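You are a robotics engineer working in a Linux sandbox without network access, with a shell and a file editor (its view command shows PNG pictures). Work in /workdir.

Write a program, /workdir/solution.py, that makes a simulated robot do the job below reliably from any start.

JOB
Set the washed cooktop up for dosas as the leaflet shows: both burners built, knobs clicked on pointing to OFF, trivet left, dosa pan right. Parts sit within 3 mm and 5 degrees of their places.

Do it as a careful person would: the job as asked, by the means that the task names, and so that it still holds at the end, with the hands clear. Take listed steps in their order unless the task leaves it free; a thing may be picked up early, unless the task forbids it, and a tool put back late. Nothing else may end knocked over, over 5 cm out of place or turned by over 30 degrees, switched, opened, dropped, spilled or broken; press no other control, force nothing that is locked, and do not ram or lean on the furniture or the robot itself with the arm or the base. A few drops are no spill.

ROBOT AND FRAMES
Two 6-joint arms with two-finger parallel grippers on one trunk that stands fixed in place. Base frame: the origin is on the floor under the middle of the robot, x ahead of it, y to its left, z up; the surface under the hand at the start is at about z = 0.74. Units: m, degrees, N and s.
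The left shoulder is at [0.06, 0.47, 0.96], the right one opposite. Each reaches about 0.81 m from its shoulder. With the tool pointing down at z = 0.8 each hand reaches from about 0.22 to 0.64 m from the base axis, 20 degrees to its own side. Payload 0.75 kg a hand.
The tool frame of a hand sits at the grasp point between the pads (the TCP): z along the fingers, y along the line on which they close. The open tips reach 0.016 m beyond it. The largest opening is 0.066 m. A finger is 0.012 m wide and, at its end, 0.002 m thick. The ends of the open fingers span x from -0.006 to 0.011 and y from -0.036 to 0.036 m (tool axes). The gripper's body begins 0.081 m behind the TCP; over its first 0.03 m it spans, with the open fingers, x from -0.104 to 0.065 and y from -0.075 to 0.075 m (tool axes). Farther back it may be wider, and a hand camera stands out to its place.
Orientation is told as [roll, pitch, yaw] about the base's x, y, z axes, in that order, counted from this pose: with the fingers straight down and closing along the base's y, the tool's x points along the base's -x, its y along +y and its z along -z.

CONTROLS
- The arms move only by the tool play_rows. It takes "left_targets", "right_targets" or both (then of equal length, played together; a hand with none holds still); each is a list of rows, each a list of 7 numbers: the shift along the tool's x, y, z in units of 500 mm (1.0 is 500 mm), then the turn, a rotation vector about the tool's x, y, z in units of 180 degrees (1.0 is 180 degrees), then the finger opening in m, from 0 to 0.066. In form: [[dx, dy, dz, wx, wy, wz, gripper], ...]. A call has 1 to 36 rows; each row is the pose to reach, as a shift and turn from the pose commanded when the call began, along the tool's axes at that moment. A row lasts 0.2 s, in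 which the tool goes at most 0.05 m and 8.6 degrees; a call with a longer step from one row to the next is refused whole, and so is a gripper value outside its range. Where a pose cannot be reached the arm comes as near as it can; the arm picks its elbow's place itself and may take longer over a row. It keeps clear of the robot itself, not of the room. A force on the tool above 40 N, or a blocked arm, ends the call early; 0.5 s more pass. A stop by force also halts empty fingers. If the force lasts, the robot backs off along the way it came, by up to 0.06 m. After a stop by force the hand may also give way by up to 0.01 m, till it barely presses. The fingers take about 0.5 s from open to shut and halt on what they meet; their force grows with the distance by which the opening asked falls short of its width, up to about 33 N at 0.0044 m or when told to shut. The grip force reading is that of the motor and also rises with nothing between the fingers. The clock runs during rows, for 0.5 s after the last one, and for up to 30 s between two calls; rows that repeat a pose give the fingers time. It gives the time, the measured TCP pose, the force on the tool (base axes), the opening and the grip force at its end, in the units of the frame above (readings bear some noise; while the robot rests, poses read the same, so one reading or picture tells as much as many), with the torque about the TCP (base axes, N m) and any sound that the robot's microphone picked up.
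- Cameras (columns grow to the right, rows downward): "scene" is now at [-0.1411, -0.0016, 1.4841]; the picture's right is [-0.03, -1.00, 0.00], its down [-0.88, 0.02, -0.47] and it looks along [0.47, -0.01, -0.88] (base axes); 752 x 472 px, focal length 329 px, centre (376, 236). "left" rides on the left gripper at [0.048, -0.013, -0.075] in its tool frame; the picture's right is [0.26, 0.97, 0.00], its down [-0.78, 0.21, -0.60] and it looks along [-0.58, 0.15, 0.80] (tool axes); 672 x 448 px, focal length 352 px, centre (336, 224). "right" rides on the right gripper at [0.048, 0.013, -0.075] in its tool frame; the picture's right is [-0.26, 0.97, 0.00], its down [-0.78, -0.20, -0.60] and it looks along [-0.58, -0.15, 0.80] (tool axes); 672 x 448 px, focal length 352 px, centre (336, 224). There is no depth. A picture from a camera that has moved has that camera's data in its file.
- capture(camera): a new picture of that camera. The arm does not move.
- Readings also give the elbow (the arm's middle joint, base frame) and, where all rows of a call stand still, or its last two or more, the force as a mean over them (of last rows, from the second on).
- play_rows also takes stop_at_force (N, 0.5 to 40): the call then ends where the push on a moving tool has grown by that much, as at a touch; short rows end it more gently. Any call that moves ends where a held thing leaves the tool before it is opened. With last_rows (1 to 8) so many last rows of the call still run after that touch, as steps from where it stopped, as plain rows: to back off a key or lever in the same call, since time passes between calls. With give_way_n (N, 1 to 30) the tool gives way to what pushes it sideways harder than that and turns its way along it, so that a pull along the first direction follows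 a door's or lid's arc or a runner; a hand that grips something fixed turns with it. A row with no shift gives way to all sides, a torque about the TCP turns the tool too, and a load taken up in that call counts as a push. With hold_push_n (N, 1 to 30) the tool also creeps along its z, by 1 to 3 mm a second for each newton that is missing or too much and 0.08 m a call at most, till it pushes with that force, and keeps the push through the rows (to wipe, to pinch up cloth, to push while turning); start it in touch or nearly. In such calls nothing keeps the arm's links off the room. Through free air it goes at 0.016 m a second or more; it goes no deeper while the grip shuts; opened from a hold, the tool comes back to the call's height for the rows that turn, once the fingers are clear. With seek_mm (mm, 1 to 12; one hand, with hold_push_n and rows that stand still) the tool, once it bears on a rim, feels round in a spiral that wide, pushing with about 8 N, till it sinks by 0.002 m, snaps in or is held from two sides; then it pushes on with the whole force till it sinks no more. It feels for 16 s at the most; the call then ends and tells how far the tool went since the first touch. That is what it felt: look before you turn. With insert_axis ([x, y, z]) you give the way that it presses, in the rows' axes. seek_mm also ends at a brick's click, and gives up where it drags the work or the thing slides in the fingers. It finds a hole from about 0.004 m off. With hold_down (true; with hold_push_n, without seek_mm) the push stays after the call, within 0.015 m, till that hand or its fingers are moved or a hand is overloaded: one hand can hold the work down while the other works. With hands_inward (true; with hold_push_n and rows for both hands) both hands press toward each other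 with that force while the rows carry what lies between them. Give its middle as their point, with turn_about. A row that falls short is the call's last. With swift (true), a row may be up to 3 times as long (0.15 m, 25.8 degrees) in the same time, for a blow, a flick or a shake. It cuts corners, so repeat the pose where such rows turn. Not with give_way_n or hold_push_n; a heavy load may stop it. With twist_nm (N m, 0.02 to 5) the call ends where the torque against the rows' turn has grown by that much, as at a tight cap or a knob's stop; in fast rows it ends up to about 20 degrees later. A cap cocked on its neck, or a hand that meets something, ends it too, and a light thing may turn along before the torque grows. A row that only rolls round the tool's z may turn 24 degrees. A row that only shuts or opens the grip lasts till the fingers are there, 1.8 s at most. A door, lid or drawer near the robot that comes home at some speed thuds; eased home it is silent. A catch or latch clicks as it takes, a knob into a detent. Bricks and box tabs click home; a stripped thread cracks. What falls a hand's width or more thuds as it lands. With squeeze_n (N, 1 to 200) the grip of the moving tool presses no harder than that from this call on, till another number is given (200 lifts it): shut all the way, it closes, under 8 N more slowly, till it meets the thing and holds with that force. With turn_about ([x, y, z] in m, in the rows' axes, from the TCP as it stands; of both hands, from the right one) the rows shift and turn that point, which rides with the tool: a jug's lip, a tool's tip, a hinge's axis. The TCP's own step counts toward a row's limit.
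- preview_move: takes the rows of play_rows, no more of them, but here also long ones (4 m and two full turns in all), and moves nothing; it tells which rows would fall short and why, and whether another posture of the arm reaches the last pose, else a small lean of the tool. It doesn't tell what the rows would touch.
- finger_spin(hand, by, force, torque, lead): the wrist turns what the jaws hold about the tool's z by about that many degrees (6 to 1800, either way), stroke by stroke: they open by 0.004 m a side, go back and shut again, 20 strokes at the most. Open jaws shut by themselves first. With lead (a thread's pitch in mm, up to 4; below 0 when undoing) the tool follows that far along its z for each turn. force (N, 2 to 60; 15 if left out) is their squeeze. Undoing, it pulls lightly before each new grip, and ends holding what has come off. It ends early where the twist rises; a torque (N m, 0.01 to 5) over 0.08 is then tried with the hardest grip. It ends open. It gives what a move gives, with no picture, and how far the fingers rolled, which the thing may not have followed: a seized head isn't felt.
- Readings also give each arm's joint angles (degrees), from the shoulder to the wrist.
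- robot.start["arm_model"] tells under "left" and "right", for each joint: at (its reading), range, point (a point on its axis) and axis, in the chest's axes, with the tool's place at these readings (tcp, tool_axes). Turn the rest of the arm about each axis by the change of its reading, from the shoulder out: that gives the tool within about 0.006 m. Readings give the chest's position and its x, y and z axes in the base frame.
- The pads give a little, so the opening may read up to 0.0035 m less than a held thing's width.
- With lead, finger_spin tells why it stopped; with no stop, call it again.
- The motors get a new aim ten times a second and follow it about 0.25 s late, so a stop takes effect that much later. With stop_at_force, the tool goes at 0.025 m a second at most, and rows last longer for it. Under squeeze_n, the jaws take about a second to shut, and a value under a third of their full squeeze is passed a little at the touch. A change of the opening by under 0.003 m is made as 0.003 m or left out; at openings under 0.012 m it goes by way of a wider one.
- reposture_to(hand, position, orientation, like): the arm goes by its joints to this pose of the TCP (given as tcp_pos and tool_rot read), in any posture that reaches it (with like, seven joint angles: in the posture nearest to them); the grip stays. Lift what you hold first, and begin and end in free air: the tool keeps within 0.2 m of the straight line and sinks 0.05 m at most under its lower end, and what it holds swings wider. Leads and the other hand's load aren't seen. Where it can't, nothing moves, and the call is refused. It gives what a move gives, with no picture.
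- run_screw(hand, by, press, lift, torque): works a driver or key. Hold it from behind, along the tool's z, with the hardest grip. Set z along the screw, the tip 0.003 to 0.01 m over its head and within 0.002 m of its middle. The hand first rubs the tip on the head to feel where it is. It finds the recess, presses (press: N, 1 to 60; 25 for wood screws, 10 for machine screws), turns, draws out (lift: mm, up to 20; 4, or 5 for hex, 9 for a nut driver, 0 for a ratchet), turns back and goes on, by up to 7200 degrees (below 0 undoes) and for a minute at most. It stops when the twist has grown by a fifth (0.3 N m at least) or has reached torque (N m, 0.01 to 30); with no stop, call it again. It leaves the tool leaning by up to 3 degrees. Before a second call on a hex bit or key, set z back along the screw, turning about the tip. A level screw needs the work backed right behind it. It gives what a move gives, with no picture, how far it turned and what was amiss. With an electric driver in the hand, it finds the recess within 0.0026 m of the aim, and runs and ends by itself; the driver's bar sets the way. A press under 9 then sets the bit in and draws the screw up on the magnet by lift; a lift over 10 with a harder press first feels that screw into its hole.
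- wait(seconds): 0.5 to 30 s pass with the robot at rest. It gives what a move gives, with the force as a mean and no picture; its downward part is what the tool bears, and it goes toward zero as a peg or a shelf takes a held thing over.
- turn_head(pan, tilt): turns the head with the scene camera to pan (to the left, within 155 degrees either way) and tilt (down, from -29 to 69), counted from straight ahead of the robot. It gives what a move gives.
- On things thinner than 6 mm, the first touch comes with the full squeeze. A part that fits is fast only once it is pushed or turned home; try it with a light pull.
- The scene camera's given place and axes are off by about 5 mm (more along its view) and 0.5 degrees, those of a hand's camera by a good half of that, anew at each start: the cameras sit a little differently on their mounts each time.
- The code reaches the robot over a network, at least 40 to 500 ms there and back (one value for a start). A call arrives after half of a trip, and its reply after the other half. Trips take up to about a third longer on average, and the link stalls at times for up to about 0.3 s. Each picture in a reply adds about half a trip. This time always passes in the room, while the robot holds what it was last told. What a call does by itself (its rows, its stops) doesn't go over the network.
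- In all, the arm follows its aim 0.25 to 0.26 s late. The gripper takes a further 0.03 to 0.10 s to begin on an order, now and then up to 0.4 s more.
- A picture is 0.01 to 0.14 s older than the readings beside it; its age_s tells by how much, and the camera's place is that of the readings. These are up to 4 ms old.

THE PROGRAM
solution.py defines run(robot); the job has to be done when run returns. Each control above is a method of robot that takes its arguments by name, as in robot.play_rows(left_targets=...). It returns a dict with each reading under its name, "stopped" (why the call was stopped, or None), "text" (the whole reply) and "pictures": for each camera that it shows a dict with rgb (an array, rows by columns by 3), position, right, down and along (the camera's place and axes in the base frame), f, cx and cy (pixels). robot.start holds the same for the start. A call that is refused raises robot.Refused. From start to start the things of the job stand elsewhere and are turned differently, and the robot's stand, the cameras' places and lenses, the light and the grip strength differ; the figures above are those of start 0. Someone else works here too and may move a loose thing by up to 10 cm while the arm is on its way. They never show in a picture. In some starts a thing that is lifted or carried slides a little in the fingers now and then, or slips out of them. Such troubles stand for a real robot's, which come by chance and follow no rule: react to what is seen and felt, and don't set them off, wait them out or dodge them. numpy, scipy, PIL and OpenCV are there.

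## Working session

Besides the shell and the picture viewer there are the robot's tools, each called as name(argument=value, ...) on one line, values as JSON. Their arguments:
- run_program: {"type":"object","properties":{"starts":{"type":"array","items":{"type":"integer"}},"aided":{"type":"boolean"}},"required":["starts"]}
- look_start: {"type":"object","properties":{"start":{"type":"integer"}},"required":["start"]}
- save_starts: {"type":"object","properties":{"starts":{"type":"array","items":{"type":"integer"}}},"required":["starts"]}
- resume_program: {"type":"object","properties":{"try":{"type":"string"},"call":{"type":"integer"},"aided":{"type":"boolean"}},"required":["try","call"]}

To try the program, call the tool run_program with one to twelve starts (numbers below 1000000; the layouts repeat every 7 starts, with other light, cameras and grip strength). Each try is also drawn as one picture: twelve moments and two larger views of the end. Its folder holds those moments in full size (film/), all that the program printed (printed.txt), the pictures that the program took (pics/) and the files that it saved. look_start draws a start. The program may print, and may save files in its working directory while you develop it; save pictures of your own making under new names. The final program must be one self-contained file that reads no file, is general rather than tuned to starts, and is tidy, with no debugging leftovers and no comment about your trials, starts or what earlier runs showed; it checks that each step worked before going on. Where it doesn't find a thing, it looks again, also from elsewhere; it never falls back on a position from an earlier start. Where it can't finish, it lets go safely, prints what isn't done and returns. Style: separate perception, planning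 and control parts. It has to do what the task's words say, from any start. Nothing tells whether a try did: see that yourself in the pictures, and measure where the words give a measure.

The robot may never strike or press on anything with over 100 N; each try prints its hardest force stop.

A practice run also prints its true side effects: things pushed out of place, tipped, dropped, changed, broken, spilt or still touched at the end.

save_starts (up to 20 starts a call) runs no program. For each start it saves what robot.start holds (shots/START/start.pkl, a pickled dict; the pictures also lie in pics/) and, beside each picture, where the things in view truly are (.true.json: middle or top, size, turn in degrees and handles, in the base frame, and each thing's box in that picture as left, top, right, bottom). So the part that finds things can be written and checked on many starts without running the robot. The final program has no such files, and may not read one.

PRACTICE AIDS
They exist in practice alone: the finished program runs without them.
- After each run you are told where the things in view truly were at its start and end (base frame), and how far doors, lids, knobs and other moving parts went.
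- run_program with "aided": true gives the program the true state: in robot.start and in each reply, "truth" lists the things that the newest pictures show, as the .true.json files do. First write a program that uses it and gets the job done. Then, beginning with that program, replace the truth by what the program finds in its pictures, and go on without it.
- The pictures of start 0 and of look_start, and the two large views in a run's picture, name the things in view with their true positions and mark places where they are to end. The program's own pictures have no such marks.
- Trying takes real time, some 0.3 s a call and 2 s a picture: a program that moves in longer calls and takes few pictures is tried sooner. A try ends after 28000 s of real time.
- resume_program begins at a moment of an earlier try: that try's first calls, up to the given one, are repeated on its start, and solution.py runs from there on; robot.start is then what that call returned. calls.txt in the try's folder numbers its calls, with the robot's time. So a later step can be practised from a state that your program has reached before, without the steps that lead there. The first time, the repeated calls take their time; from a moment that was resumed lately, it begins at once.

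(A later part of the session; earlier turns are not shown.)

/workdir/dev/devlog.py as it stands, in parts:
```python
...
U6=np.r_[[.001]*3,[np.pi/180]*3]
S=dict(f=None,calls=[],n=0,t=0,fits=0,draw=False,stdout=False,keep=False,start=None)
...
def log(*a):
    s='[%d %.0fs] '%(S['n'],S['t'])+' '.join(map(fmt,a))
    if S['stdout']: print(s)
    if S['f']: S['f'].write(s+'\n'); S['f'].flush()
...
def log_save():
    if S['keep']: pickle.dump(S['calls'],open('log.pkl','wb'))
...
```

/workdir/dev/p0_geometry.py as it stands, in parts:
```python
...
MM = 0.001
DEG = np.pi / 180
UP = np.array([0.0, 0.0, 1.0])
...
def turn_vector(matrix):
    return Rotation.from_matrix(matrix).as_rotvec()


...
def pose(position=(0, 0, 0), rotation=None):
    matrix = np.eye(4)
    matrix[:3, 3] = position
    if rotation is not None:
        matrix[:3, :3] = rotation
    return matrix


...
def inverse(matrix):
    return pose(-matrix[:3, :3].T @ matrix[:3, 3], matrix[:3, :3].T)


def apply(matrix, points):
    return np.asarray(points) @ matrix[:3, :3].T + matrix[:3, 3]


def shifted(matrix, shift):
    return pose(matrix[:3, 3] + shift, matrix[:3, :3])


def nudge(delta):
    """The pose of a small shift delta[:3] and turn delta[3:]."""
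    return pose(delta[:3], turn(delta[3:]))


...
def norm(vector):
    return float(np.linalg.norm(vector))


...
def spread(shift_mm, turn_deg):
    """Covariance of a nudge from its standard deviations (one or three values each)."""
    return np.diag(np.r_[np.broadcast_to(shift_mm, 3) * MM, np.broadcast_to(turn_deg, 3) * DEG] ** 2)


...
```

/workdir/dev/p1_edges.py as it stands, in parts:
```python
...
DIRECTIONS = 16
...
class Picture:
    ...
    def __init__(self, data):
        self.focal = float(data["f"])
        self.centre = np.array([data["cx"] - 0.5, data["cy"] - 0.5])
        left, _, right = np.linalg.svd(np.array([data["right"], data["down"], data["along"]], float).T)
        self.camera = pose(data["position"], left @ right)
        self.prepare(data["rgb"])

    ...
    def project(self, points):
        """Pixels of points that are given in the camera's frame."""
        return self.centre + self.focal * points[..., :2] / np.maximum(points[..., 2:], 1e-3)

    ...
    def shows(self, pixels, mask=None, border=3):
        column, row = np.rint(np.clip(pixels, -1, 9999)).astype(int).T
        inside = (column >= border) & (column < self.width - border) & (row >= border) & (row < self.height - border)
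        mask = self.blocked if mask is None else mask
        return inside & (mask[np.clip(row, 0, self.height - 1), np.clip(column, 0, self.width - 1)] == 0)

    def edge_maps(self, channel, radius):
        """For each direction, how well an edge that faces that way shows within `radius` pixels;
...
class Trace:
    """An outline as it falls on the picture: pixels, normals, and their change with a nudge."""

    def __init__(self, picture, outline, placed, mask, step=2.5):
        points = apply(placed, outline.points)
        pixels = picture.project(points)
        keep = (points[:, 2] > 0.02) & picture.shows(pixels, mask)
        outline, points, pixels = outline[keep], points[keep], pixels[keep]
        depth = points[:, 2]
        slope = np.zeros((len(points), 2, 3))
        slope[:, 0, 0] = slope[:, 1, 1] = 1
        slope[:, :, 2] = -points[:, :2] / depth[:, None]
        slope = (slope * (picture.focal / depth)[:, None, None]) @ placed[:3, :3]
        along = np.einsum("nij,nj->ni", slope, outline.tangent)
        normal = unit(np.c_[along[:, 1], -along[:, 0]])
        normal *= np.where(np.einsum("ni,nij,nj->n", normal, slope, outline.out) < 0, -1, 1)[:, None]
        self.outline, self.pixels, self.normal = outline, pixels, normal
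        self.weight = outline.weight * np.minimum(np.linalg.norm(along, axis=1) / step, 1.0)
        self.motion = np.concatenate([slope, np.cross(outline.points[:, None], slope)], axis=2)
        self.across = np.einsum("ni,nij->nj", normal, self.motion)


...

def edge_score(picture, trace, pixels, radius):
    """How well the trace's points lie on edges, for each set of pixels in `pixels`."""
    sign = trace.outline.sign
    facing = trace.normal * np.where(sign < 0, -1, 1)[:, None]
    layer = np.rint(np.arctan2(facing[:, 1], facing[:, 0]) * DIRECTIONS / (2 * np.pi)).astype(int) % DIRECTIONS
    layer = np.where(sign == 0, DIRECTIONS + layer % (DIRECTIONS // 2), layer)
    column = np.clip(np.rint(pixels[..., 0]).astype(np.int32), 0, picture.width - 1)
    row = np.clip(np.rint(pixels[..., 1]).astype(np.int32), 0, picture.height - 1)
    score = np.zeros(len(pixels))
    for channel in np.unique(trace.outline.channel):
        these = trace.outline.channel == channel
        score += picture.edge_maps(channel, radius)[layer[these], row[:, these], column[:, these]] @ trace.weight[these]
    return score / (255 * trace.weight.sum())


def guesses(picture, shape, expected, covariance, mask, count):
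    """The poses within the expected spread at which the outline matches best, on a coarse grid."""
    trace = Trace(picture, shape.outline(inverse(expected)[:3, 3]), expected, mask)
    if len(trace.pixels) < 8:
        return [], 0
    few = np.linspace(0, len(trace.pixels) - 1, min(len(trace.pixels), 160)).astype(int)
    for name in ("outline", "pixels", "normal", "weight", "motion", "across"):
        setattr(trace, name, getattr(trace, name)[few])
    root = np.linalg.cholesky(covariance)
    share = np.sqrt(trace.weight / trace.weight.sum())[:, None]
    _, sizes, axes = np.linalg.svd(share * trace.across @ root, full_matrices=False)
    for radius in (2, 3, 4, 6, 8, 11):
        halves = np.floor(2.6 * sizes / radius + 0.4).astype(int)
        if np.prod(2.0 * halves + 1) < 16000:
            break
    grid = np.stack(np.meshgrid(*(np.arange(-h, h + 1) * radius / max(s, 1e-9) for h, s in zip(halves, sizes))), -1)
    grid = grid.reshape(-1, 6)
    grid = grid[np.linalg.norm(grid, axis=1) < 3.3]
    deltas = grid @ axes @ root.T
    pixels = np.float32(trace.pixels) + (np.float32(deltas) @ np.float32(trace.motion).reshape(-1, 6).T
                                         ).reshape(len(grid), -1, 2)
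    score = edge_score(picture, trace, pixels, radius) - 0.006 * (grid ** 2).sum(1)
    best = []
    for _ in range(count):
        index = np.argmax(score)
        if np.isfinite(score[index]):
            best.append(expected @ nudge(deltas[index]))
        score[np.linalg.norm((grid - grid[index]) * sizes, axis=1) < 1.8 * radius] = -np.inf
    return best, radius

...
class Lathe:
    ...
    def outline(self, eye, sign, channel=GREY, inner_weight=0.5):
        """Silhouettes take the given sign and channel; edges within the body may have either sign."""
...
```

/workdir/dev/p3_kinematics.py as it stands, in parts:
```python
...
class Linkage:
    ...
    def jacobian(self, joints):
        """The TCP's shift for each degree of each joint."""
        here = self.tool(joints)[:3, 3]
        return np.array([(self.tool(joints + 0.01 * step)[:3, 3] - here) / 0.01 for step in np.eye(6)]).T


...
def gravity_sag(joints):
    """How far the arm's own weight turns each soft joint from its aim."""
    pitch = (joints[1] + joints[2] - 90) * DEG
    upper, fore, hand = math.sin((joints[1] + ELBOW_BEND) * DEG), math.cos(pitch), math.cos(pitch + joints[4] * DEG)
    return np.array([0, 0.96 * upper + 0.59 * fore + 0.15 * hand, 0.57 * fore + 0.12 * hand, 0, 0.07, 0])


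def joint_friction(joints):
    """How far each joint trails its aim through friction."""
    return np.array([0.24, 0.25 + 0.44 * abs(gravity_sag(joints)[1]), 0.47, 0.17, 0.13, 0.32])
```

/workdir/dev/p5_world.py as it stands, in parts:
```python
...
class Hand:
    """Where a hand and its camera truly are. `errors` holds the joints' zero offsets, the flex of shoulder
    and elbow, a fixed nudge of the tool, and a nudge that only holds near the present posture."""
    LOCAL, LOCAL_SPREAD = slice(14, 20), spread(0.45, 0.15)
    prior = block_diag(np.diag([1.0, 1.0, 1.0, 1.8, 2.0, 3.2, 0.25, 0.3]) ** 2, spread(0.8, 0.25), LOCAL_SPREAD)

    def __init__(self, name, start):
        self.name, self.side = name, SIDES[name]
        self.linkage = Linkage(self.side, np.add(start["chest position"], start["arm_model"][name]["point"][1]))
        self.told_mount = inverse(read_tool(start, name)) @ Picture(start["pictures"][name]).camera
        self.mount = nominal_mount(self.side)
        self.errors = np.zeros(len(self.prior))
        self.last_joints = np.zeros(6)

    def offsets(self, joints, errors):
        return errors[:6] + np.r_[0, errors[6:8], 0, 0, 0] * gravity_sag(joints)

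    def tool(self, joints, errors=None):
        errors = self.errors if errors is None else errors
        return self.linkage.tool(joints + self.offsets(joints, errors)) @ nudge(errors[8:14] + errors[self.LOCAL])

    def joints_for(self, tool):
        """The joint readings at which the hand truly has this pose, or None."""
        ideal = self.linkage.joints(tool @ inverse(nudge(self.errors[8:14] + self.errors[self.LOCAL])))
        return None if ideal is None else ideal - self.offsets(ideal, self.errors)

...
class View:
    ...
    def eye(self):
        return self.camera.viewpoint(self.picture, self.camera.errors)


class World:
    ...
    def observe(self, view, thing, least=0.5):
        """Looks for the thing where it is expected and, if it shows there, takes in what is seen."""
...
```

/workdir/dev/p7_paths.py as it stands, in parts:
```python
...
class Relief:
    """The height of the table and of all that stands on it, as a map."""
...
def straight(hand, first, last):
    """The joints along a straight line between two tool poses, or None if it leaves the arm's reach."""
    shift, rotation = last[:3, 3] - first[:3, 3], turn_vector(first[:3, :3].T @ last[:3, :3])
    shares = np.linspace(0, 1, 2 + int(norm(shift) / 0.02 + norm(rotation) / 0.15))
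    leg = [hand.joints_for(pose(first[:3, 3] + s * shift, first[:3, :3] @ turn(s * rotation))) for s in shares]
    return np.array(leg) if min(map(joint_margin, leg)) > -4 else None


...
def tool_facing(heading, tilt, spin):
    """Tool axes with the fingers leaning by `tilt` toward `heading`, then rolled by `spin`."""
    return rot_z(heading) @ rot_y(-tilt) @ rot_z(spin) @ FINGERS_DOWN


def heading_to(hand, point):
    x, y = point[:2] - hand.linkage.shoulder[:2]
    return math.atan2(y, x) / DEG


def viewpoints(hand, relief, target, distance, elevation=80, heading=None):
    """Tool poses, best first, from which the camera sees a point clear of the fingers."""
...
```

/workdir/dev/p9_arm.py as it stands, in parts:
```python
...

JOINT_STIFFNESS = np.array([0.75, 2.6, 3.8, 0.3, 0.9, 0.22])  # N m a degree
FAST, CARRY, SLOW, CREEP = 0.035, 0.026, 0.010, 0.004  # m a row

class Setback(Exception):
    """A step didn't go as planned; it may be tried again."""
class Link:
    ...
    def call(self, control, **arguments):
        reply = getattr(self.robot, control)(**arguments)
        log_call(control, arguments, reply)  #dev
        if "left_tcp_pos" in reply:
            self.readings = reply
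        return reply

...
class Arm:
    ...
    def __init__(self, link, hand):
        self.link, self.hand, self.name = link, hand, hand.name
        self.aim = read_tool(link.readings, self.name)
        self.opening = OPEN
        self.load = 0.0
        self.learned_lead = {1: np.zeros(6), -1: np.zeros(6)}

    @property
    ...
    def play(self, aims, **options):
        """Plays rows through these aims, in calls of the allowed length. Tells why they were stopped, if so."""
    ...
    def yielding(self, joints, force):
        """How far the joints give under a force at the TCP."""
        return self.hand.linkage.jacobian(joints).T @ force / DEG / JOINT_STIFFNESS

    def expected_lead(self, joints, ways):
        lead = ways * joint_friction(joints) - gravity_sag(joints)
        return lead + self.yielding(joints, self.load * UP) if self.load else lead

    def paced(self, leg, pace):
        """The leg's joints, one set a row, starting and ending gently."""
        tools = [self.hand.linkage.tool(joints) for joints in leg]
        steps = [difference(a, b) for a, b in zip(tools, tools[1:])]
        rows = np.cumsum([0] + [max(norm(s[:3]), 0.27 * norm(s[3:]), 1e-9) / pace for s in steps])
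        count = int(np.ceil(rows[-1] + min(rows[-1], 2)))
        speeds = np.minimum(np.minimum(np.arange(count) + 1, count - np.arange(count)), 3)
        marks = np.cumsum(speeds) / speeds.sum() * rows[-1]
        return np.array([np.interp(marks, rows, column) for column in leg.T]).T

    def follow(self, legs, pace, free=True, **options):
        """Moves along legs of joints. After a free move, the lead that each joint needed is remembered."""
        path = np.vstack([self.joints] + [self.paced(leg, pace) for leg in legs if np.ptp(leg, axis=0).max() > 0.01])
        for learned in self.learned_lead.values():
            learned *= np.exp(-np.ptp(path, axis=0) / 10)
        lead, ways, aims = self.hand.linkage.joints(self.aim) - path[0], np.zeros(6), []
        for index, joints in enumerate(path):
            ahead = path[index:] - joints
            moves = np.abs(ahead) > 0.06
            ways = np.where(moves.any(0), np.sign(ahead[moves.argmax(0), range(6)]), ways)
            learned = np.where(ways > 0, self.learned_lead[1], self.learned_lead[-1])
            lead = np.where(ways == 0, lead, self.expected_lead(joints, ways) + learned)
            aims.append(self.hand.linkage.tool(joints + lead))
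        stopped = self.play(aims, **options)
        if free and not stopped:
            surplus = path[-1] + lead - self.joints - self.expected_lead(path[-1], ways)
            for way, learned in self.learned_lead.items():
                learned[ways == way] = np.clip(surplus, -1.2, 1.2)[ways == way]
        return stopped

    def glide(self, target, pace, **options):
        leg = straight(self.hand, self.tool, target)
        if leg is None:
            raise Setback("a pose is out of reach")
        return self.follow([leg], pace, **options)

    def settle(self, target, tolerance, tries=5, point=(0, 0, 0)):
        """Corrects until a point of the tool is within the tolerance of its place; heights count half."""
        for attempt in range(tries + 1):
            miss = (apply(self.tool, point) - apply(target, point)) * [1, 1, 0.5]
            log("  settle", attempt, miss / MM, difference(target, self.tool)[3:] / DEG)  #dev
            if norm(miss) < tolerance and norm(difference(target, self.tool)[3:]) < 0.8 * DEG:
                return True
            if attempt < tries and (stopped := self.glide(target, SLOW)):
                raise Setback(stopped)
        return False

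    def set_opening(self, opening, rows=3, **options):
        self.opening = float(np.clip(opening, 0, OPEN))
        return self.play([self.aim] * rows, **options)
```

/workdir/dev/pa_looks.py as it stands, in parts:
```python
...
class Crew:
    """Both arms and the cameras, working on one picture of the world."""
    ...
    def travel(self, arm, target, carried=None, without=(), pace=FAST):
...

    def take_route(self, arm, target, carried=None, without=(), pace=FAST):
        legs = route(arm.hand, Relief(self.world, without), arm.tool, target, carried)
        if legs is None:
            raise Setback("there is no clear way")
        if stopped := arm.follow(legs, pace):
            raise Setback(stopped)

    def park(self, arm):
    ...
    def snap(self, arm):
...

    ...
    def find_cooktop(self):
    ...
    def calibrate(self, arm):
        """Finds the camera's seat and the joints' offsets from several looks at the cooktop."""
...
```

```bash
cd /workdir
python3 - <<'EOF'
s=open('dev/p5_world.py').read()
s=s.replace('''and elbow, a fixed nudge of the tool, and a nudge that only holds near the present posture."""
    LOCAL, LOCAL_SPREAD = slice(14, 20), spread(0.45, 0.15)
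    prior = block_diag(np.diag([1.0, 1.0, 1.0, 1.8, 2.0, 3.2, 0.25, 0.3]) ** 2, spread(0.8, 0.25), LOCAL_SPREAD)
''','''and elbow, fixed nudges of the arm's foot and tool, and a nudge that only holds near the present posture."""
    FOOT, TOOL, LOCAL = slice(8, 14), slice(14, 20), slice(20, 26)
    LOCAL_SPREAD = spread(0.45, 0.15)
    prior = block_diag(np.diag([1.5, 1.3, 1.3, 2.5, 2.5, 3.2, 0.25, 0.3]) ** 2,
                       spread((3, 3, 2), 0.1), spread(0.8, 0.25), LOCAL_SPREAD)
''')
s=s.replace('''        return self.linkage.tool(joints + self.offsets(joints, errors)) @ nudge(errors[8:14] + errors[self.LOCAL])
''','''        ideal = self.linkage.tool(joints + self.offsets(joints, errors))
        return nudge(errors[self.FOOT]) @ ideal @ nudge(errors[self.TOOL] + errors[self.LOCAL])
''')
s=s.replace('''        ideal = self.linkage.joints(tool @ inverse(nudge(self.errors[8:14] + self.errors[self.LOCAL])))
''','''        foot, tip = nudge(self.errors[self.FOOT]), nudge(self.errors[self.TOOL] + self.errors[self.LOCAL])
        ideal = self.linkage.joints(inverse(foot) @ tool @ inverse(tip))
''')
open('dev/p5_world.py','w').write(s)

s=open('dev/p1_edges.py').read()
s=s.replace('''    def __init__(self, picture, outline, placed, mask, step=2.5):
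        points = apply(placed, outline.points)
        pixels = picture.project(points)
        keep = (points[:, 2] > 0.02) & picture.shows(pixels, mask)
''','''    def __init__(self, picture, outline, placed, mask=None, whole=False, most=np.inf, step=2.5):
        points = apply(placed, outline.points)
        pixels = picture.project(points)
        keep = np.flatnonzero((points[:, 2] > 0.02) & (whole | picture.shows(pixels, mask)))
        keep = keep[np.linspace(0, len(keep) - 1, min(len(keep), most)).astype(int)]
''')
s=s.replace('''        self.outline, self.pixels, self.normal = outline, pixels, normal
''','''        self.outline, self.points, self.pixels, self.normal = outline, points, pixels, normal
''')
s=s.replace('''    trace = Trace(picture, shape.outline(inverse(expected)[:3, 3]), expected, mask)
    if len(trace.pixels) < 8:
        return [], 0
    few = np.linspace(0, len(trace.pixels) - 1, min(len(trace.pixels), 160)).astype(int)
    for name in ("outline", "pixels", "normal", "weight", "motion", "across"):
        setattr(trace, name, getattr(trace, name)[few])
''','''    trace = Trace(picture, shape.outline(inverse(expected)[:3, 3]), expected, mask, most=160)
    if len(trace.pixels) < 8:
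        return [], 0
''')
a=s.index('def edge_score'); b=s.index('def guesses')
s=s[:a]+'''def edge_strength(picture, trace, pixels, radius):
    """How well each of the trace's points lies on an edge, for each set of pixels in `pixels`."""
    sign = trace.outline.sign
    facing = trace.normal * np.where(sign < 0, -1, 1)[:, None]
    layer = np.rint(np.arctan2(facing[:, 1], facing[:, 0]) * DIRECTIONS / (2 * np.pi)).astype(int) % DIRECTIONS
    layer = np.where(sign == 0, DIRECTIONS + layer % (DIRECTIONS // 2), layer)
    column = np.clip(np.rint(pixels[..., 0]).astype(np.int32), 0, picture.width - 1)
    row = np.clip(np.rint(pixels[..., 1]).astype(np.int32), 0, picture.height - 1)
    strength = np.zeros(row.shape, np.float32)
    for channel in np.unique(trace.outline.channel):
        these = trace.outline.channel == channel
        strength[:, these] = picture.edge_maps(channel, radius)[layer[these], row[:, these], column[:, these]]
    return strength / 255


'''+s[b:]
s=s.replace("score = edge_score(picture, trace, pixels, radius) - 0.006","score = edge_strength(picture, trace, pixels, radius) @ trace.weight / trace.weight.sum() - 0.006")
s=s.replace('''        column, row = np.rint(np.clip(pixels, -1, 9999)).astype(int).T
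''','''        column, row = np.moveaxis(np.rint(np.clip(pixels, -1, 9999)).astype(np.int32), -1, 0)
''')
open('dev/p1_edges.py','w').write(s)

s=open('dev/p9_arm.py').read()
s=s.replace("[0.75, 2.6, 3.8, 0.3, 0.9, 0.22]","[0.75, 4.6, 4.0, 0.18, 0.65, 0.18]")
s=s.replace("        self.learned_lead = {1: np.zeros(6), -1: np.zeros(6)}\n","        self.bias, self.extra_friction = np.zeros(6), np.zeros(6)\n")
a=s.index('    def expected_lead'); b=s.index('    def paced')
s=s[:a]+'''    def lead(self, joints, ways):
        """How far the aim has to be ahead of joints that move these ways (1, -1, or 0 at rest)."""
        lead = ways * (joint_friction(joints) + self.extra_friction) - gravity_sag(joints) + self.bias
        return lead + self.yielding(joints, self.load * UP) if self.load else lead

'''+s[b:]
a=s.index('    def follow'); b=s.index('    def set_opening')
s=s[:a]+'''    def follow(self, legs, pace, free=True, **options):
        """Moves along legs of joints. At the end the aim lets up, so that the joints don't creep on.
        What a free move falls short by is learned for the next one."""
        path = np.vstack([self.joints] + [self.paced(leg, pace) for leg in legs if np.ptp(leg, axis=0).max() > 0.01])
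        ways, aims = np.zeros(6), []
        for index, joints in enumerate(path):
            ahead = path[index:] - joints
            moves = np.abs(ahead) > STILL
            ways = np.where(moves.any(0), np.sign(ahead[moves.argmax(0), range(6)]), ways)
            if index == 0:
                aims.append(joints + self.lead(joints, 0.6 * ways))
            aims.append(joints + self.lead(joints, ways))
        aims += [aims[-1], aims[-1], path[-1] + self.lead(path[-1], 0)]
        if stopped := self.play(map(self.hand.linkage.tool, aims), **options):
            raise Setback(stopped)
        if free:
            short = np.clip(path[-1] - self.joints, -0.5, 0.5) * np.abs(ways)
            log("  short", path[-1] - self.joints, ways.astype(int), "bias", self.bias, "fr", self.extra_friction)  #dev
            self.bias = np.clip(self.bias + 0.35 * short, -1.5, 1.5)
            self.extra_friction = np.clip(self.extra_friction + 0.25 * short * ways, -0.2, 0.4)

    def glide(self, target, pace, **options):
        leg = straight(self.hand, self.tool, target)
        if leg is None:
            raise Setback("a pose is out of reach")
        self.follow([leg], pace, **options)

    def settle(self, target, point=(0, 0, 0), tolerance=0.5 * MM, tries=6):
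        """Corrects until a point of the tool is at its place, by the nimble wrist alone where that will do."""
        allowed = np.array([tolerance, tolerance, 2.5 * MM, 1.5 * DEG, 1.5 * DEG, 0.7 * DEG])

        def miss(joints):
            tool = self.hand.tool(joints)
            return np.r_[apply(tool, point) - apply(target, point),
                         turn_vector(tool[:3, :3] @ target[:3, :3].T)] / allowed

        for _ in range(tries):
            joints = self.joints
            log("  settle", miss(joints) * allowed / U6)  #dev
            if norm(miss(joints)[:2]) < 1 and np.abs(miss(joints)).max() < 1:
                return
            slopes = np.array([miss(joints + 0.01 * step) - miss(joints) for step in np.eye(6)[3:]]).T / 0.01
            goal = joints - np.r_[0, 0, 0, np.linalg.lstsq(slopes, miss(joints), rcond=None)[0]]
            if np.abs(miss(goal)).max() < 0.75:
                self.follow([np.array([joints, goal])], CREEP)
            else:
                self.glide(target, CREEP)
        log("  settle gave up", miss(self.joints) * allowed / U6)  #dev

'''+s[b:]
s=s.replace("FAST, CARRY","STILL = np.array([0.07, 0.1, 0.12, 0.06, 0.06, 0.15])  # degrees; a joint that has less to go is left at rest\nFAST, CARRY")
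open('dev/p9_arm.py','w').write(s)
s=open('dev/pa_looks.py').read()
s=s.replace('''        if stopped := arm.follow(legs, pace):
            raise Setback(stopped)
''','''        arm.follow(legs, pace)
''')
open('dev/pa_looks.py','w').write(s)
EOF
cat > solution.py <<'EOF'
import sys; sys.path.insert(0,'/workdir/dev')
from pa_looks import *
import devlog,pickle,traceback
def run(robot):
    devlog.S.update(f=open('log.txt','w')); out=[]
    try: go(robot,out)
    except Exception: print(traceback.format_exc()[-300:])
def go(robot,out):
    c=Crew(robot,[]); W=c.world; c.find_cooktop(); T=devlog.S['truth']
    r=c.link.call('capture',camera='scene'); out.append(('scene',r['pictures']['scene']))
    for a in c.arms:
        c.calibrate(a)
        for x,y in ((.3,.0),(.3,.24),(.32,.48),(.63,.42)):
            V=viewpoints(a.hand,Relief(W),np.array([x,y*a.hand.side,.74]),.34,80)
            c.travel(a,V[0]); r=c.link.call('capture',camera=a.name); out.append((a.name,r['pictures'][a.name]))
        for x,y,tilt in ((-.15,.07,5),(0,.135,27)):
            p=apply(W.cooktop.pose,(x,y*a.hand.side,.06)); G=pose(p,tool_facing(heading_to(a.hand,p),tilt,0)); c.travel(a,G); W.observe(c.snap(a),W.cooktop)
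            for d in ((0,0,0),(.002,0,0),(-.002,.002,-.02)):
                log('goal'); a.settle(shifted(G,d))
            t0=a.tool; a.glide(shifted(t0,(0,0,-.012)),CREEP); log('down',(a.tool-t0)[:3,3]/MM); t0=a.tool; c.link.call('wait',seconds=5); log('creep',(a.tool-t0)[:3,3]/MM)
    pickle.dump((W,T,out),open('data.pkl','wb'))
EOF
```

```text
(no output)
```

run_program(starts=[0,1,2,3,4,5,6], aided=true)

```text
start 0: the program ran to its end; ended at 254 s after 104 calls; force stops 0; side effects: none; picture: runs/013_start0/film.png
truly, at the start (base frame, m): burner cup middle [0.351, 0.064, 0.777], turned -77.0 degrees; washed drip tray middle [0.29, 0.222, 0.747], turned -92.0 degrees; brass burner crown middle [0.352, -0.121, 0.748], turned -120.0 degrees; washed pan support middle [0.586, 0.337, 0.755], turned -59.0 degrees; burner cup middle [0.34, -0.023, 0.776], turned -108.0 degrees; washed drip tray middle [0.32, -0.55, 0.747], turned -99.0 degrees; brass burner crown middle [0.257, -0.075, 0.748], turned -92.0 degrees; washed pan support middle [0.412, 0.473, 0.755], turned -39.0 degrees; washed trivet middle [0.291, -0.299, 0.745], turned -61.0 degrees; washed dosa pan middle [0.672, -0.513, 0.753], turned 2.0 degrees; cooktop knob middle [0.249, 0.061, 0.756], turned -30.0 degrees; cooktop knob middle [0.232, -0.158, 0.756], turned -165.0 degrees
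truly, at the end (base frame, m): burner cup middle [0.351, 0.064, 0.777], turned -77.0 degrees; washed drip tray middle [0.29, 0.222, 0.747], turned -92.0 degrees; brass burner crown middle [0.352, -0.121, 0.748], turned -120.0 degrees; washed pan support middle [0.586, 0.337, 0.755], turned -59.0 degrees; burner cup middle [0.34, -0.023, 0.776], turned -108.0 degrees; washed drip tray middle [0.32, -0.55, 0.747], turned -99.0 degrees; brass burner crown middle [0.257, -0.075, 0.748], turned -92.0 degrees; washed pan support middle [0.412, 0.473, 0.755], turned -39.0 degrees; washed trivet middle [0.291, -0.299, 0.745], turned -61.0 degrees; washed dosa pan middle [0.672, -0.513, 0.753], turned 2.0 degrees; cooktop knob middle [0.249, 0.061, 0.756], turned -30.0 degrees; cooktop knob middle [0.232, -0.158, 0.756], turned -165.0 degrees; leaflet middle [0.849, -0.05, 0.993], turned -90.0 degrees

start 1: the program ran to its end; ended at 260 s after 110 calls; force stops 0; side effects: none; picture: runs/013_start1/film.png
truly, at the start (base frame, m): burner cup middle [0.344, 0.085, 0.776], turned -83.0 degrees; washed drip tray middle [0.289, 0.223, 0.747], turned -90.0 degrees; brass burner crown middle [0.353, -0.101, 0.748], turned -107.0 degrees; washed pan support middle [0.608, 0.325, 0.755], turned -50.0 degrees; burner cup middle [0.347, -0.003, 0.776], turned -85.0 degrees; washed drip tray middle [0.308, -0.495, 0.747], turned -98.0 degrees; brass burner crown middle [0.241, -0.068, 0.748], turned -107.0 degrees; washed pan support middle [0.329, 0.466, 0.755], turned -42.0 degrees; washed trivet middle [0.339, -0.311, 0.745], turned -91.0 degrees; washed dosa pan middle [0.62, -0.458, 0.753], turned -3.0 degrees; cooktop knob middle [0.235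, 0.076, 0.756], turned -50.0 degrees; cooktop knob middle [0.351, -0.191, 0.756], turned -138.0 degrees
truly, at the end (base frame, m): burner cup middle [0.344, 0.085, 0.776], turned -83.0 degrees; washed drip tray middle [0.289, 0.223, 0.747], turned -90.0 degrees; brass burner crown middle [0.353, -0.101, 0.748], turned -107.0 degrees; washed pan support middle [0.608, 0.325, 0.755], turned -50.0 degrees; burner cup middle [0.347, -0.003, 0.776], turned -85.0 degrees; washed drip tray middle [0.308, -0.495, 0.747], turned -98.0 degrees; brass burner crown middle [0.241, -0.068, 0.748], turned -107.0 degrees; washed pan support middle [0.329, 0.466, 0.755], turned -42.0 degrees; washed trivet middle [0.339, -0.311, 0.745], turned -91.0 degrees; washed dosa pan middle [0.62, -0.458, 0.753], turned -3.0 degrees; cooktop knob middle [0.235, 0.076, 0.756], turned -50.0 degrees; cooktop knob middle [0.351, -0.191, 0.756], turned -138.0 degrees; leaflet middle [0.849, -0.05, 0.993], turned -90.0 degrees

start 2: the program ran to its end; ended at 268 s after 116 calls; force stops 0; side effects: none; picture: runs/013_start2/film.png
truly, at the start (base frame, m): burner cup middle [0.385, 0.119, 0.776], turned -100.0 degrees; washed drip tray middle [0.328, 0.26, 0.747], turned -88.0 degrees; brass burner crown middle [0.384, -0.092, 0.748], turned -91.0 degrees; washed pan support middle [0.646, 0.378, 0.755], turned -80.0 degrees; burner cup middle [0.39, 0.034, 0.776], turned -87.0 degrees; washed drip tray middle [0.327, -0.429, 0.747], turned -85.0 degrees; brass burner crown middle [0.261, -0.017, 0.748], turned -84.0 degrees; washed pan support middle [0.396, 0.511, 0.755], turned -36.0 degrees; washed trivet middle [0.314, -0.242, 0.745], turned -110.0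 degrees; washed dosa pan middle [0.645, -0.43, 0.753], turned -12.0 degrees; cooktop knob middle [0.3, 0.107, 0.756], turned -21.0 degrees; cooktop knob middle [0.289, -0.121, 0.756], turned -160.0 degrees
truly, at the end (base frame, m): burner cup middle [0.385, 0.119, 0.776], turned -100.0 degrees; washed drip tray middle [0.328, 0.26, 0.747], turned -88.0 degrees; brass burner crown middle [0.384, -0.092, 0.748], turned -91.0 degrees; washed pan support middle [0.646, 0.378, 0.755], turned -80.0 degrees; burner cup middle [0.39, 0.034, 0.776], turned -87.0 degrees; washed drip tray middle [0.327, -0.429, 0.747], turned -85.0 degrees; brass burner crown middle [0.261, -0.017, 0.748], turned -84.0 degrees; washed pan support middle [0.396, 0.511, 0.755], turned -36.0 degrees; washed trivet middle [0.314, -0.242, 0.745], turned -110.0 degrees; washed dosa pan middle [0.645, -0.43, 0.753], turned -12.0 degrees; cooktop knob middle [0.3, 0.107, 0.756], turned -21.0 degrees; cooktop knob middle [0.289, -0.121, 0.756], turned -160.0 degrees; leaflet middle [0.899, 0.0, 0.993], turned -90.0 degrees

start 3: the program ran to its end; ended at 277 s after 104 calls; force stops 0; side effects: none; picture: runs/013_start3/film.png
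truly, at the start (base frame, m): burner cup middle [0.321, 0.06, 0.776], turned -89.0 degrees; washed drip tray middle [0.28, 0.222, 0.747], turned -91.0 degrees; brass burner crown middle [0.354, -0.118, 0.748], turned -124.0 degrees; washed pan support middle [0.704, 0.391, 0.755], turned -58.0 degrees; burner cup middle [0.351, -0.016, 0.777], turned -91.0 degrees; washed drip tray middle [0.287, -0.525, 0.747], turned -97.0 degrees; brass burner crown middle [0.229, -0.074, 0.748], turned -80.0 degrees; washed pan support middle [0.37, 0.474, 0.755], turned -35.0 degrees; washed trivet middle [0.28, -0.293, 0.745], turned -90.0 degrees; washed dosa pan middle [0.615, -0.484, 0.753], turned -17.0 degrees; cooktop knob middle [0.237, 0.041, 0.756], turned -27.0 degrees; cooktop knob middle [0.232, -0.176, 0.756], turned -172.0 degrees
truly, at the end (base frame, m): burner cup middle [0.321, 0.06, 0.776], turned -89.0 degrees; washed drip tray middle [0.28, 0.222, 0.747], turned -91.0 degrees; brass burner crown middle [0.354, -0.118, 0.748], turned -124.0 degrees; washed pan support middle [0.704, 0.391, 0.755], turned -58.0 degrees; burner cup middle [0.351, -0.016, 0.777], turned -91.0 degrees; washed drip tray middle [0.287, -0.525, 0.747], turned -97.0 degrees; brass burner crown middle [0.229, -0.074, 0.748], turned -80.0 degrees; washed pan support middle [0.37, 0.474, 0.755], turned -35.0 degrees; washed trivet middle [0.28, -0.293, 0.745], turned -90.0 degrees; washed dosa pan middle [0.615, -0.484, 0.753], turned -17.0 degrees; cooktop knob middle [0.237, 0.041, 0.756], turned -27.0 degrees; cooktop knob middle [0.232, -0.176, 0.756], turned -172.0 degrees; leaflet middle [0.849, -0.05, 0.993], turned -90.0 degrees

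start 4: the program ran to its end; ended at 279 s after 108 calls; force stops 0; side effects: none; picture: runs/013_start4/film.png
truly, at the start (base frame, m): burner cup middle [0.372, 0.129, 0.776], turned -101.0 degrees; washed drip tray middle [0.322, 0.268, 0.747], turned -90.0 degrees; brass burner crown middle [0.375, -0.067, 0.748], turned -125.0 degrees; washed pan support middle [0.702, 0.396, 0.755], turned -62.0 degrees; burner cup middle [0.375, 0.034, 0.776], turned -85.0 degrees; washed drip tray middle [0.336, -0.459, 0.747], turned -90.0 degrees; brass burner crown middle [0.288, -0.023, 0.748], turned -95.0 degrees; washed pan support middle [0.4, 0.527, 0.755], turned -42.0 degrees; washed trivet middle [0.293, -0.246, 0.745], turned -95.0 degrees; washed dosa pan middle [0.648, -0.463, 0.753], turned 7.0 degrees; cooktop knob middle [0.291, 0.063, 0.756], turned -36.0 degrees; cooktop knob middle [0.272, -0.107, 0.756], turned -175.0 degrees
truly, at the end (base frame, m): burner cup middle [0.372, 0.129, 0.776], turned -101.0 degrees; washed drip tray middle [0.322, 0.268, 0.747], turned -90.0 degrees; brass burner crown middle [0.375, -0.067, 0.748], turned -125.0 degrees; washed pan support middle [0.702, 0.396, 0.755], turned -62.0 degrees; burner cup middle [0.375, 0.034, 0.776], turned -85.0 degrees; washed drip tray middle [0.336, -0.459, 0.747], turned -90.0 degrees; brass burner crown middle [0.288, -0.023, 0.748], turned -95.0 degrees; washed pan support middle [0.4, 0.527, 0.755], turned -42.0 degrees; washed trivet middle [0.293, -0.246, 0.745], turned -95.0 degrees; washed dosa pan middle [0.648, -0.463, 0.753], turned 7.0 degrees; cooktop knob middle [0.291, 0.063, 0.756], turned -36.0 degrees; cooktop knob middle [0.272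, -0.107, 0.756], turned -175.0 degrees; leaflet middle [0.899, 0.0, 0.993], turned -90.0 degrees

start 5: the program ran to its end; ended at 218 s after 88 calls; force stops 0; side effects: none; picture: runs/013_start5/film.png
truly, at the start (base frame, m): burner cup middle [0.348, 0.085, 0.776], turned -108.0 degrees; washed drip tray middle [0.288, 0.23, 0.747], turned -90.0 degrees; brass burner crown middle [0.341, -0.128, 0.748], turned -126.0 degrees; washed pan support middle [0.613, 0.321, 0.755], turned -93.0 degrees; burner cup middle [0.327, -0.003, 0.776], turned -108.0 degrees; washed drip tray middle [0.299, -0.509, 0.747], turned -105.0 degrees; brass burner crown middle [0.226, -0.068, 0.748], turned -88.0 degrees; washed pan support middle [0.345, 0.455, 0.755], turned -40.0 degrees; washed trivet middle [0.281, -0.291, 0.745], turned -87.0 degrees; washed dosa pan middle [0.624, -0.47, 0.753], turned -6.0 degrees; cooktop knob middle [0.219, 0.051, 0.756], turned -21.0 degrees; cooktop knob middle [0.247, -0.145, 0.756], turned 176.0 degrees
truly, at the end (base frame, m): burner cup middle [0.348, 0.085, 0.776], turned -108.0 degrees; washed drip tray middle [0.288, 0.23, 0.747], turned -90.0 degrees; brass burner crown middle [0.341, -0.128, 0.748], turned -126.0 degrees; washed pan support middle [0.613, 0.321, 0.755], turned -93.0 degrees; burner cup middle [0.327, -0.003, 0.776], turned -108.0 degrees; washed drip tray middle [0.299, -0.509, 0.747], turned -105.0 degrees; brass burner crown middle [0.226, -0.068, 0.748], turned -88.0 degrees; washed pan support middle [0.345, 0.455, 0.755], turned -40.0 degrees; washed trivet middle [0.281, -0.291, 0.745], turned -87.0 degrees; washed dosa pan middle [0.624, -0.47, 0.753], turned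 -6.0 degrees; cooktop knob middle [0.219, 0.051, 0.756], turned -21.0 degrees; cooktop knob middle [0.247, -0.145, 0.756], turned 176.0 degrees; leaflet middle [0.849, -0.05, 0.993], turned -90.0 degrees

start 6: the program ran to its end; ended at 259 s after 110 calls; force stops 0; side effects: none; picture: runs/013_start6/film.png
truly, at the start (base frame, m): burner cup middle [0.317, 0.074, 0.776], turned -100.0 degrees; washed drip tray middle [0.285, 0.223, 0.747], turned -89.0 degrees; brass burner crown middle [0.335, -0.155, 0.748], turned -97.0 degrees; washed pan support middle [0.674, 0.35, 0.755], turned -76.0 degrees; burner cup middle [0.337, -0.024, 0.776], turned -91.0 degrees; washed drip tray middle [0.31, -0.475, 0.747], turned -91.0 degrees; brass burner crown middle [0.25, -0.068, 0.748], turned -85.0 degrees; washed pan support middle [0.378, 0.457, 0.755], turned -51.0 degrees; washed trivet middle [0.244, -0.286, 0.745], turned -89.0 degrees; washed dosa pan middle [0.652, -0.515, 0.753], turned 23.0 degrees; cooktop knob middle [0.232, 0.055, 0.756], turned -71.0 degrees; cooktop knob middle [0.241, -0.171, 0.756], turned -179.0 degrees
truly, at the end (base frame, m): burner cup middle [0.317, 0.074, 0.776], turned -100.0 degrees; washed drip tray middle [0.285, 0.223, 0.747], turned -89.0 degrees; brass burner crown middle [0.335, -0.155, 0.748], turned -97.0 degrees; washed pan support middle [0.674, 0.35, 0.755], turned -76.0 degrees; burner cup middle [0.337, -0.024, 0.776], turned -91.0 degrees; washed drip tray middle [0.31, -0.475, 0.747], turned -91.0 degrees; brass burner crown middle [0.25, -0.068, 0.748], turned -85.0 degrees; washed pan support middle [0.378, 0.457, 0.755], turned -51.0 degrees; washed trivet middle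 [0.244, -0.286, 0.745], turned -89.0 degrees; washed dosa pan middle [0.652, -0.515, 0.753], turned 23.0 degrees; cooktop knob middle [0.232, 0.055, 0.756], turned -71.0 degrees; cooktop knob middle [0.241, -0.171, 0.756], turned -179.0 degrees; leaflet middle [0.849, -0.05, 0.993], turned -90.0 degrees
```

```bash
cd /workdir; grep -h -E "calibrated|BAD|STOP" runs/013_start*/log.txt | cut -c1-150; for s in 0 1 2 3 4 5 6; do echo -n "start $s: settles $(grep -c ' settle \[' runs/013_start$s/log.txt) goals $(grep -c goal runs/013_start$s/log.txt) gave up $(grep -c 'gave up' runs/013_start$s/log.txt); "; done; echo; grep -h -E "down|creep" runs/013_start[012]/log.txt | paste - - ; grep -E -A26 -m1 "goal" runs/013_start2/log.txt | cut -c1-200
```

```text
[17 33s] calibrated left [-0.21 -0.07 -0.27  0.83 -2.56  1.85 -0.07  0.02] [591.78 -53.11 836.53]
[70 166s] calibrated right [-0.11  0.1  -0.36 -0.04 -1.64 -1.39 -0.06  0.02] [592.94 -51.9  836.44]
[17 32s] calibrated left [ 0.44  0.23 -0.32 -1.62 -0.48  0.21 -0.01  0.  ] [587.96 -49.06 835.37]
[69 159s] calibrated right [-0.69  0.07 -0.08  0.65  1.15 -4.38  0.08  0.07] [583.64 -52.41 835.42]
[17 31s] calibrated left [-0.99  0.06  0.08  2.03 -1.04  2.17 -0.06  0.07] [641.2    0.25 834.04]
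[73 165s] calibrated right [-1.57  0.25 -0.53  4.14  2.91 -0.86 -0.13 -0.  ] [634.36  -3.24 834.89]
[17 37s] calibrated left [-1.42 -0.15  0.57  2.22  0.05  4.86 -0.34  0.14] [589.8  -43.85 835.81]
[65 170s] calibrated right [-0.23 -0.23  0.25  0.92 -0.42 -0.88  0.05  0.05] [584.53 -48.19 835.8 ]
[17 36s] calibrated left [ 0.04  0.63 -0.99 -1.12  1.27  1.04  0.03 -0.02] [636.91   0.31 834.77]
[75 188s] calibrated right [ 0.51  0.02 -0.19 -0.91  0.42 -2.65 -0.1   0.06] [635.06  -0.18 836.19]
[17 32s] calibrated left [ 0.73  0.13 -0.44 -2.28  0.22  1.6  -0.07  0.02] [586.41 -48.34 835.65]
[60 142s] calibrated right [ 0.09 -0.12  0.18 -0.79 -0.28  2.38  0.07  0.06] [584.8  -50.59 835.59]
[17 32s] calibrated left [ 0.24  0.31 -0.76 -0.43  1.43  0.91 -0.17 -0.05] [583.16 -53.03 836.25]
[70 162s] calibrated right [ 0.23  0.05 -0.06 -1.43  0.22 -1.6  -0.    0.02] [584.73 -51.75 836.49]
start 0: settles 52 goals 12 gave up 2; start 1: settles 55 goals 12 gave up 5; start 2: settles 59 goals 12 gave up 7; start 3: settles 50 goals 12 gave up 4; start 4: settles 56 goals 12 gave up 2; start 5: settles 38 goals 12 gave up 0; start 6: settles 54 goals 12 gave up 6; 
[38 87s] down [  0.27  -0.75 -12.81]	[39 93s] creep [0.2  0.2  0.01]
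[56 128s] down [ -1.11  -0.03 -10.75]	[57 134s] creep [ 1.08 -0.37  1.25]
[90 218s] down [ -0.17  -0.16 -12.71]	[91 223s] creep [0.3  0.1  0.51]
[103 248s] down [ -0.79  -0.56 -10.8 ]	[104 254s] creep [0.48 0.3  0.72]
[46 100s] down [ -0.21   0.57 -13.3 ]	[47 106s] creep [ 0.2  -0.11  0.51]
[55 122s] down [ -0.25   0.53 -12.11]	[56 128s] creep [ 0.59 -0.6   1.31]
[88 208s] down [ -0.5   -0.53 -11.57]	[89 213s] creep [0.51 0.39 0.98]
[109 254s] down [ -0.51  -1.59 -12.78]	[110 260s] creep [0.72 1.32 1.59]
[40 87s] down [ -0.39   0.41 -15.23]	[41 92s] creep [ 0.61 -0.49  1.12]
[59 128s] down [ -1.17   0.76 -10.3 ]	[60 134s] creep [ 0.5  -0.2   1.21]
[98 226s] down [  0.26   0.34 -12.93]	[99 231s] creep [-0.39 -0.4  -0.5 ]
[115 263s] down [  1.14  -0.31 -11.85]	[116 268s] creep [-0.1  -0.11 -0.2 ]
[27 60s] goal
[27 60s]   settle [ 0.94  0.4   2.9  -0.27 -0.48 -0.04]
[28 62s]   short [ 0.02  0.   -0.08 -0.07  0.4   0.08] [ 0  1 -1  1  1  0] bias [ 0.02  0.23 -0.07  0.05  0.    0.01] fr [ 0.02  0.09  0.17 -0.04  0.05 -0.12]
[28 62s]   settle [ 0.77 -0.81 -0.29 -0.27 -0.2  -0.05]
[29 64s]   short [ 0.03  0.08 -0.19 -0.1  -0.07  0.01] [0 0 0 0 1 0] bias [ 0.02  0.23 -0.1   0.03  0.14  0.01] fr [ 0.02  0.09  0.19 -0.06  0.15 -0.12]
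[29 64s]   settle [-0.65  0.56 -0.72  0.02  0.23  0.03]
[30 66s]   short [-0.02 -0.01 -0.03  0.07  0.3   0.02] [ 0  0  0  0 -1  0] bias [ 0.02  0.23 -0.1   0.03  0.12  0.01] fr [ 0.02  0.09  0.19 -0.06  0.14 -0.12]
[30 66s]   settle [ 0.66 -0.61 -0.79 -0.27 -0.2  -0.05]
[31 68s]   short [ 0.03  0.03 -0.05 -0.07 -0.23  0.  ] [0 0 0 0 1 0] bias [ 0.02  0.23 -0.1   0.03  0.23  0.01] fr [ 0.02  0.09  0.19 -0.06  0.06 -0.12]
[31 68s]   settle [-0.65  0.66 -0.92  0.02  0.23  0.03]
[32 69s]   short [-0.01  0.02 -0.03  0.   -0.06 -0.04] [ 0  0  0  0 -1  0] bias [ 0.02  0.23 -0.1   0.03  0.15  0.01] fr [ 0.02  0.09  0.19 -0.06  0.01 -0.12]
[32 69s]   settle [-0.24  0.17 -0.8  -0.13  0.09  0.03]
[32 69s] goal
[32 69s]   settle [-2.24  0.17 -0.8  -0.13  0.09  0.03]
[33 71s]   short [-0.01 -0.    0.   -0.13  0.11  0.02] [ 0  0  0 -1 -1  0] bias [ 0.02  0.23 -0.1   0.03  0.13  0.01] fr [ 0.02  0.09  0.19 -0.06  0.02 -0.12]
[33 71s]   settle [-0.14 -0.68 -0.59 -0.34 -0.55 -0.02]
[34 73s]   short [ 0.02 -0.03 -0.03  0.03  0.17  0.03] [ 0  0  0 -1  1  0] bias [ 0.02  0.23 -0.1  -0.02  0.16  0.01] fr [ 0.02  0.09  0.19 -0.02 -0.01 -0.12]
[34 73s]   settle [ 0.55 -0.07 -1.02 -0.2  -0.69 -0.01]
[35 75s]   short [-0.05 -0.01  0.31  0.12 -0.67 -0.02] [0 0 0 1 1 0] bias [ 0.02  0.23 -0.1  -0.01  0.22  0.01] fr [ 0.02  0.09  0.19 -0.03  0.04 -0.12]
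[35 75s]   settle [-0.97  0.69  0.34  0.15 -0.34 -0.04]
[36 77s]   short [ 0.03 -0.11  0.63 -0.06 -0.56  0.09] [ 0  0  0  0 -1  0] bias [ 0.02  0.23 -0.1   0.03  0.05  0.01] fr [ 0.02  0.09  0.19 -0.   -0.09 -0.12]
[36 77s]   settle [ 0.25 -0.09  2.67 -0.06 -0.55 -0.04]
[37 79s]   short [-0.08 -0.32  0.32 -0.05  0.23 -0.1 ] [-1  1 -1  1  1  0] bias [ 0.02  0.23 -0.1   0.03 -0.13  0.01] fr [ 0.02  0.09  0.19 -0.    0.04 -0.12]
[37 79s]   settle [ 0.49 -1.8  -1.49 -0.2  -0.12  0.02]
[38 81s]   short [-0.03 -0.1   0.98  0.04 -0.91 -0.02] [ 0  0  0 -1  1  0] bias [-0.01  0.12  0.02  0.01 -0.04  0.01] fr [ 0.04  0.01  0.12 -0.01  0.1  -0.12]
[38 81s]   settle gave up [ 0.06 -0.33  2.43  0.37  0.02 -0.01]
[38 81s] goal
```

```bash
cd /workdir; grep -h "short" runs/013_start*/log.txt | grep -E "\] \[ ?0 +0 +0 " | sed 's/[][]/ /g' | awk '{a=$6<0?-$6:$6; n++; if(a>0.25){m++; printf "%s:%s,%s,%s ", $1,$5,$6,$8}} END{print "\n",n,m}'
cat > solution.py <<'EOF'
import sys; sys.path.insert(0,'/workdir/dev')
from pa_looks import *
import devlog,pickle,traceback
def run(robot):
    devlog.S.update(f=open('log.txt','w'),keep=True); out=[]
    try: go(robot,out)
    except Exception: print(traceback.format_exc()[-300:])
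    log_save()
def go(robot,out):
    c=Crew(robot,[]); W=c.world; c.find_cooktop(); a=c.arms[0]; K=a.hand.linkage
    def show(t):
        r=c.link.readings; q=a.joints; tau=K.jacobian(q).T@r['left_contact_force']/DEG
        log('Q',t,q,'lead+sag',K.joints(a.aim)-q+gravity_sag(q),'tau',tau[:3])
    for x,y,tilt in ((-.15,.07,5),(0,.135,27)):
        p=apply(W.cooktop.pose,(x,y*a.hand.side,.06)); G=pose(p,tool_facing(heading_to(a.hand,p),tilt,0)); c.travel(a,G); show('travel')
        for i in range(3): c.link.call('wait',seconds=4); show('wait')
        for i in range(3): a.play([a.aim]*8); show('null rows')
        for i in range(8):
            q=K.joints(a.aim); d=np.array([0,0,0,0,.5*(-1)**i,0]); a.play([K.tool(q+d*s) for s in (.25,.5,.75,1,1,1)]); show('wrist')
        for i in range(8):
            q=a.joints; a.follow([np.array([q,q+[0,0,0,.3*(-1)**(i//2),.3*(-1)**i,0]])],CREEP); show('follow')
EOF
```

```text
30:0.1,-0.35,0.31 45:0.04,-0.4,0.06 95:0.,-0.31,-0.09 96:0.02,-0.36,0.24 35:-0.01,0.31,-0.67 36:-0.11,0.63,-0.56 38:-0.1,0.98,-0.91 47:0.12,-0.27,0.39 48:0.03,-0.3,0.42 50:0.,0.28,-0.26 56:0.,-0.75,0.35 58:0.03,0.45,-0.57 86:-0.01,-0.5,0.32 89:-0.08,-0.83,0.87 96:-0.03,0.42,-0.42 106:0.02,0.36,-0.26 111:-0.,0.28,-0.11 113:0.02,-0.32,0.31 28:-0.03,-0.32,0.54 29:0.08,-0.59,-0.3 31:0.17,-0.61,0.44 33:-0.14,0.57,-0.77 34:0.03,0.48,-0.04 44:0.02,0.42,-0.66 49:0.08,0.49,-0.65 28:-0.04,0.27,0.06 31:-0.01,-0.45,0.59 33:-0.06,0.41,-0.1 35:0.09,-0.42,0.1 48:-0.02,-0.7,0.67 53:-0.01,-0.3,-0.04 96:0.11,-0.57,0.76 103:0.04,-0.39,-0.04 28:0.13,-0.61,0.71 32:0.06,-0.51,0.48 41:-0.04,0.54,-0.45 75:-0.11,0.28,-0.28 30:-0.1,0.34,-0.15 40:0.02,0.27,-0.35 
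 217 39
```

run_program(starts=[2])

```text
start 2: the program ran to its end; ended at 111 s after 50 calls; force stops 0; side effects: none; picture: runs/014_start2/film.png
truly, at the start (base frame, m): burner cup middle [0.385, 0.119, 0.776], turned -100.0 degrees; washed drip tray middle [0.328, 0.26, 0.747], turned -88.0 degrees; brass burner crown middle [0.384, -0.092, 0.748], turned -91.0 degrees; washed pan support middle [0.646, 0.378, 0.755], turned -80.0 degrees; burner cup middle [0.39, 0.034, 0.776], turned -87.0 degrees; washed drip tray middle [0.327, -0.429, 0.747], turned -85.0 degrees; brass burner crown middle [0.261, -0.017, 0.748], turned -84.0 degrees; washed pan support middle [0.396, 0.511, 0.755], turned -36.0 degrees; washed trivet middle [0.314, -0.242, 0.745], turned -110.0 degrees; washed dosa pan middle [0.645, -0.43, 0.753], turned -12.0 degrees; cooktop knob middle [0.3, 0.107, 0.756], turned -21.0 degrees; cooktop knob middle [0.289, -0.121, 0.756], turned -160.0 degrees
truly, at the end (base frame, m): burner cup middle [0.385, 0.119, 0.776], turned -100.0 degrees; washed drip tray middle [0.328, 0.26, 0.747], turned -88.0 degrees; brass burner crown middle [0.384, -0.092, 0.748], turned -91.0 degrees; washed pan support middle [0.646, 0.378, 0.755], turned -80.0 degrees; burner cup middle [0.39, 0.034, 0.776], turned -87.0 degrees; washed drip tray middle [0.327, -0.429, 0.747], turned -85.0 degrees; brass burner crown middle [0.261, -0.017, 0.748], turned -84.0 degrees; washed pan support middle [0.396, 0.511, 0.755], turned -36.0 degrees; washed trivet middle [0.314, -0.242, 0.745], turned -110.0 degrees; washed dosa pan middle [0.645, -0.43, 0.753], turned -12.0 degrees; cooktop knob middle [0.3, 0.107, 0.756], turned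 -21.0 degrees; cooktop knob middle [0.289, -0.121, 0.756], turned -160.0 degrees; leaflet middle [0.899, 0.0, 0.993], turned -90.0 degrees
```

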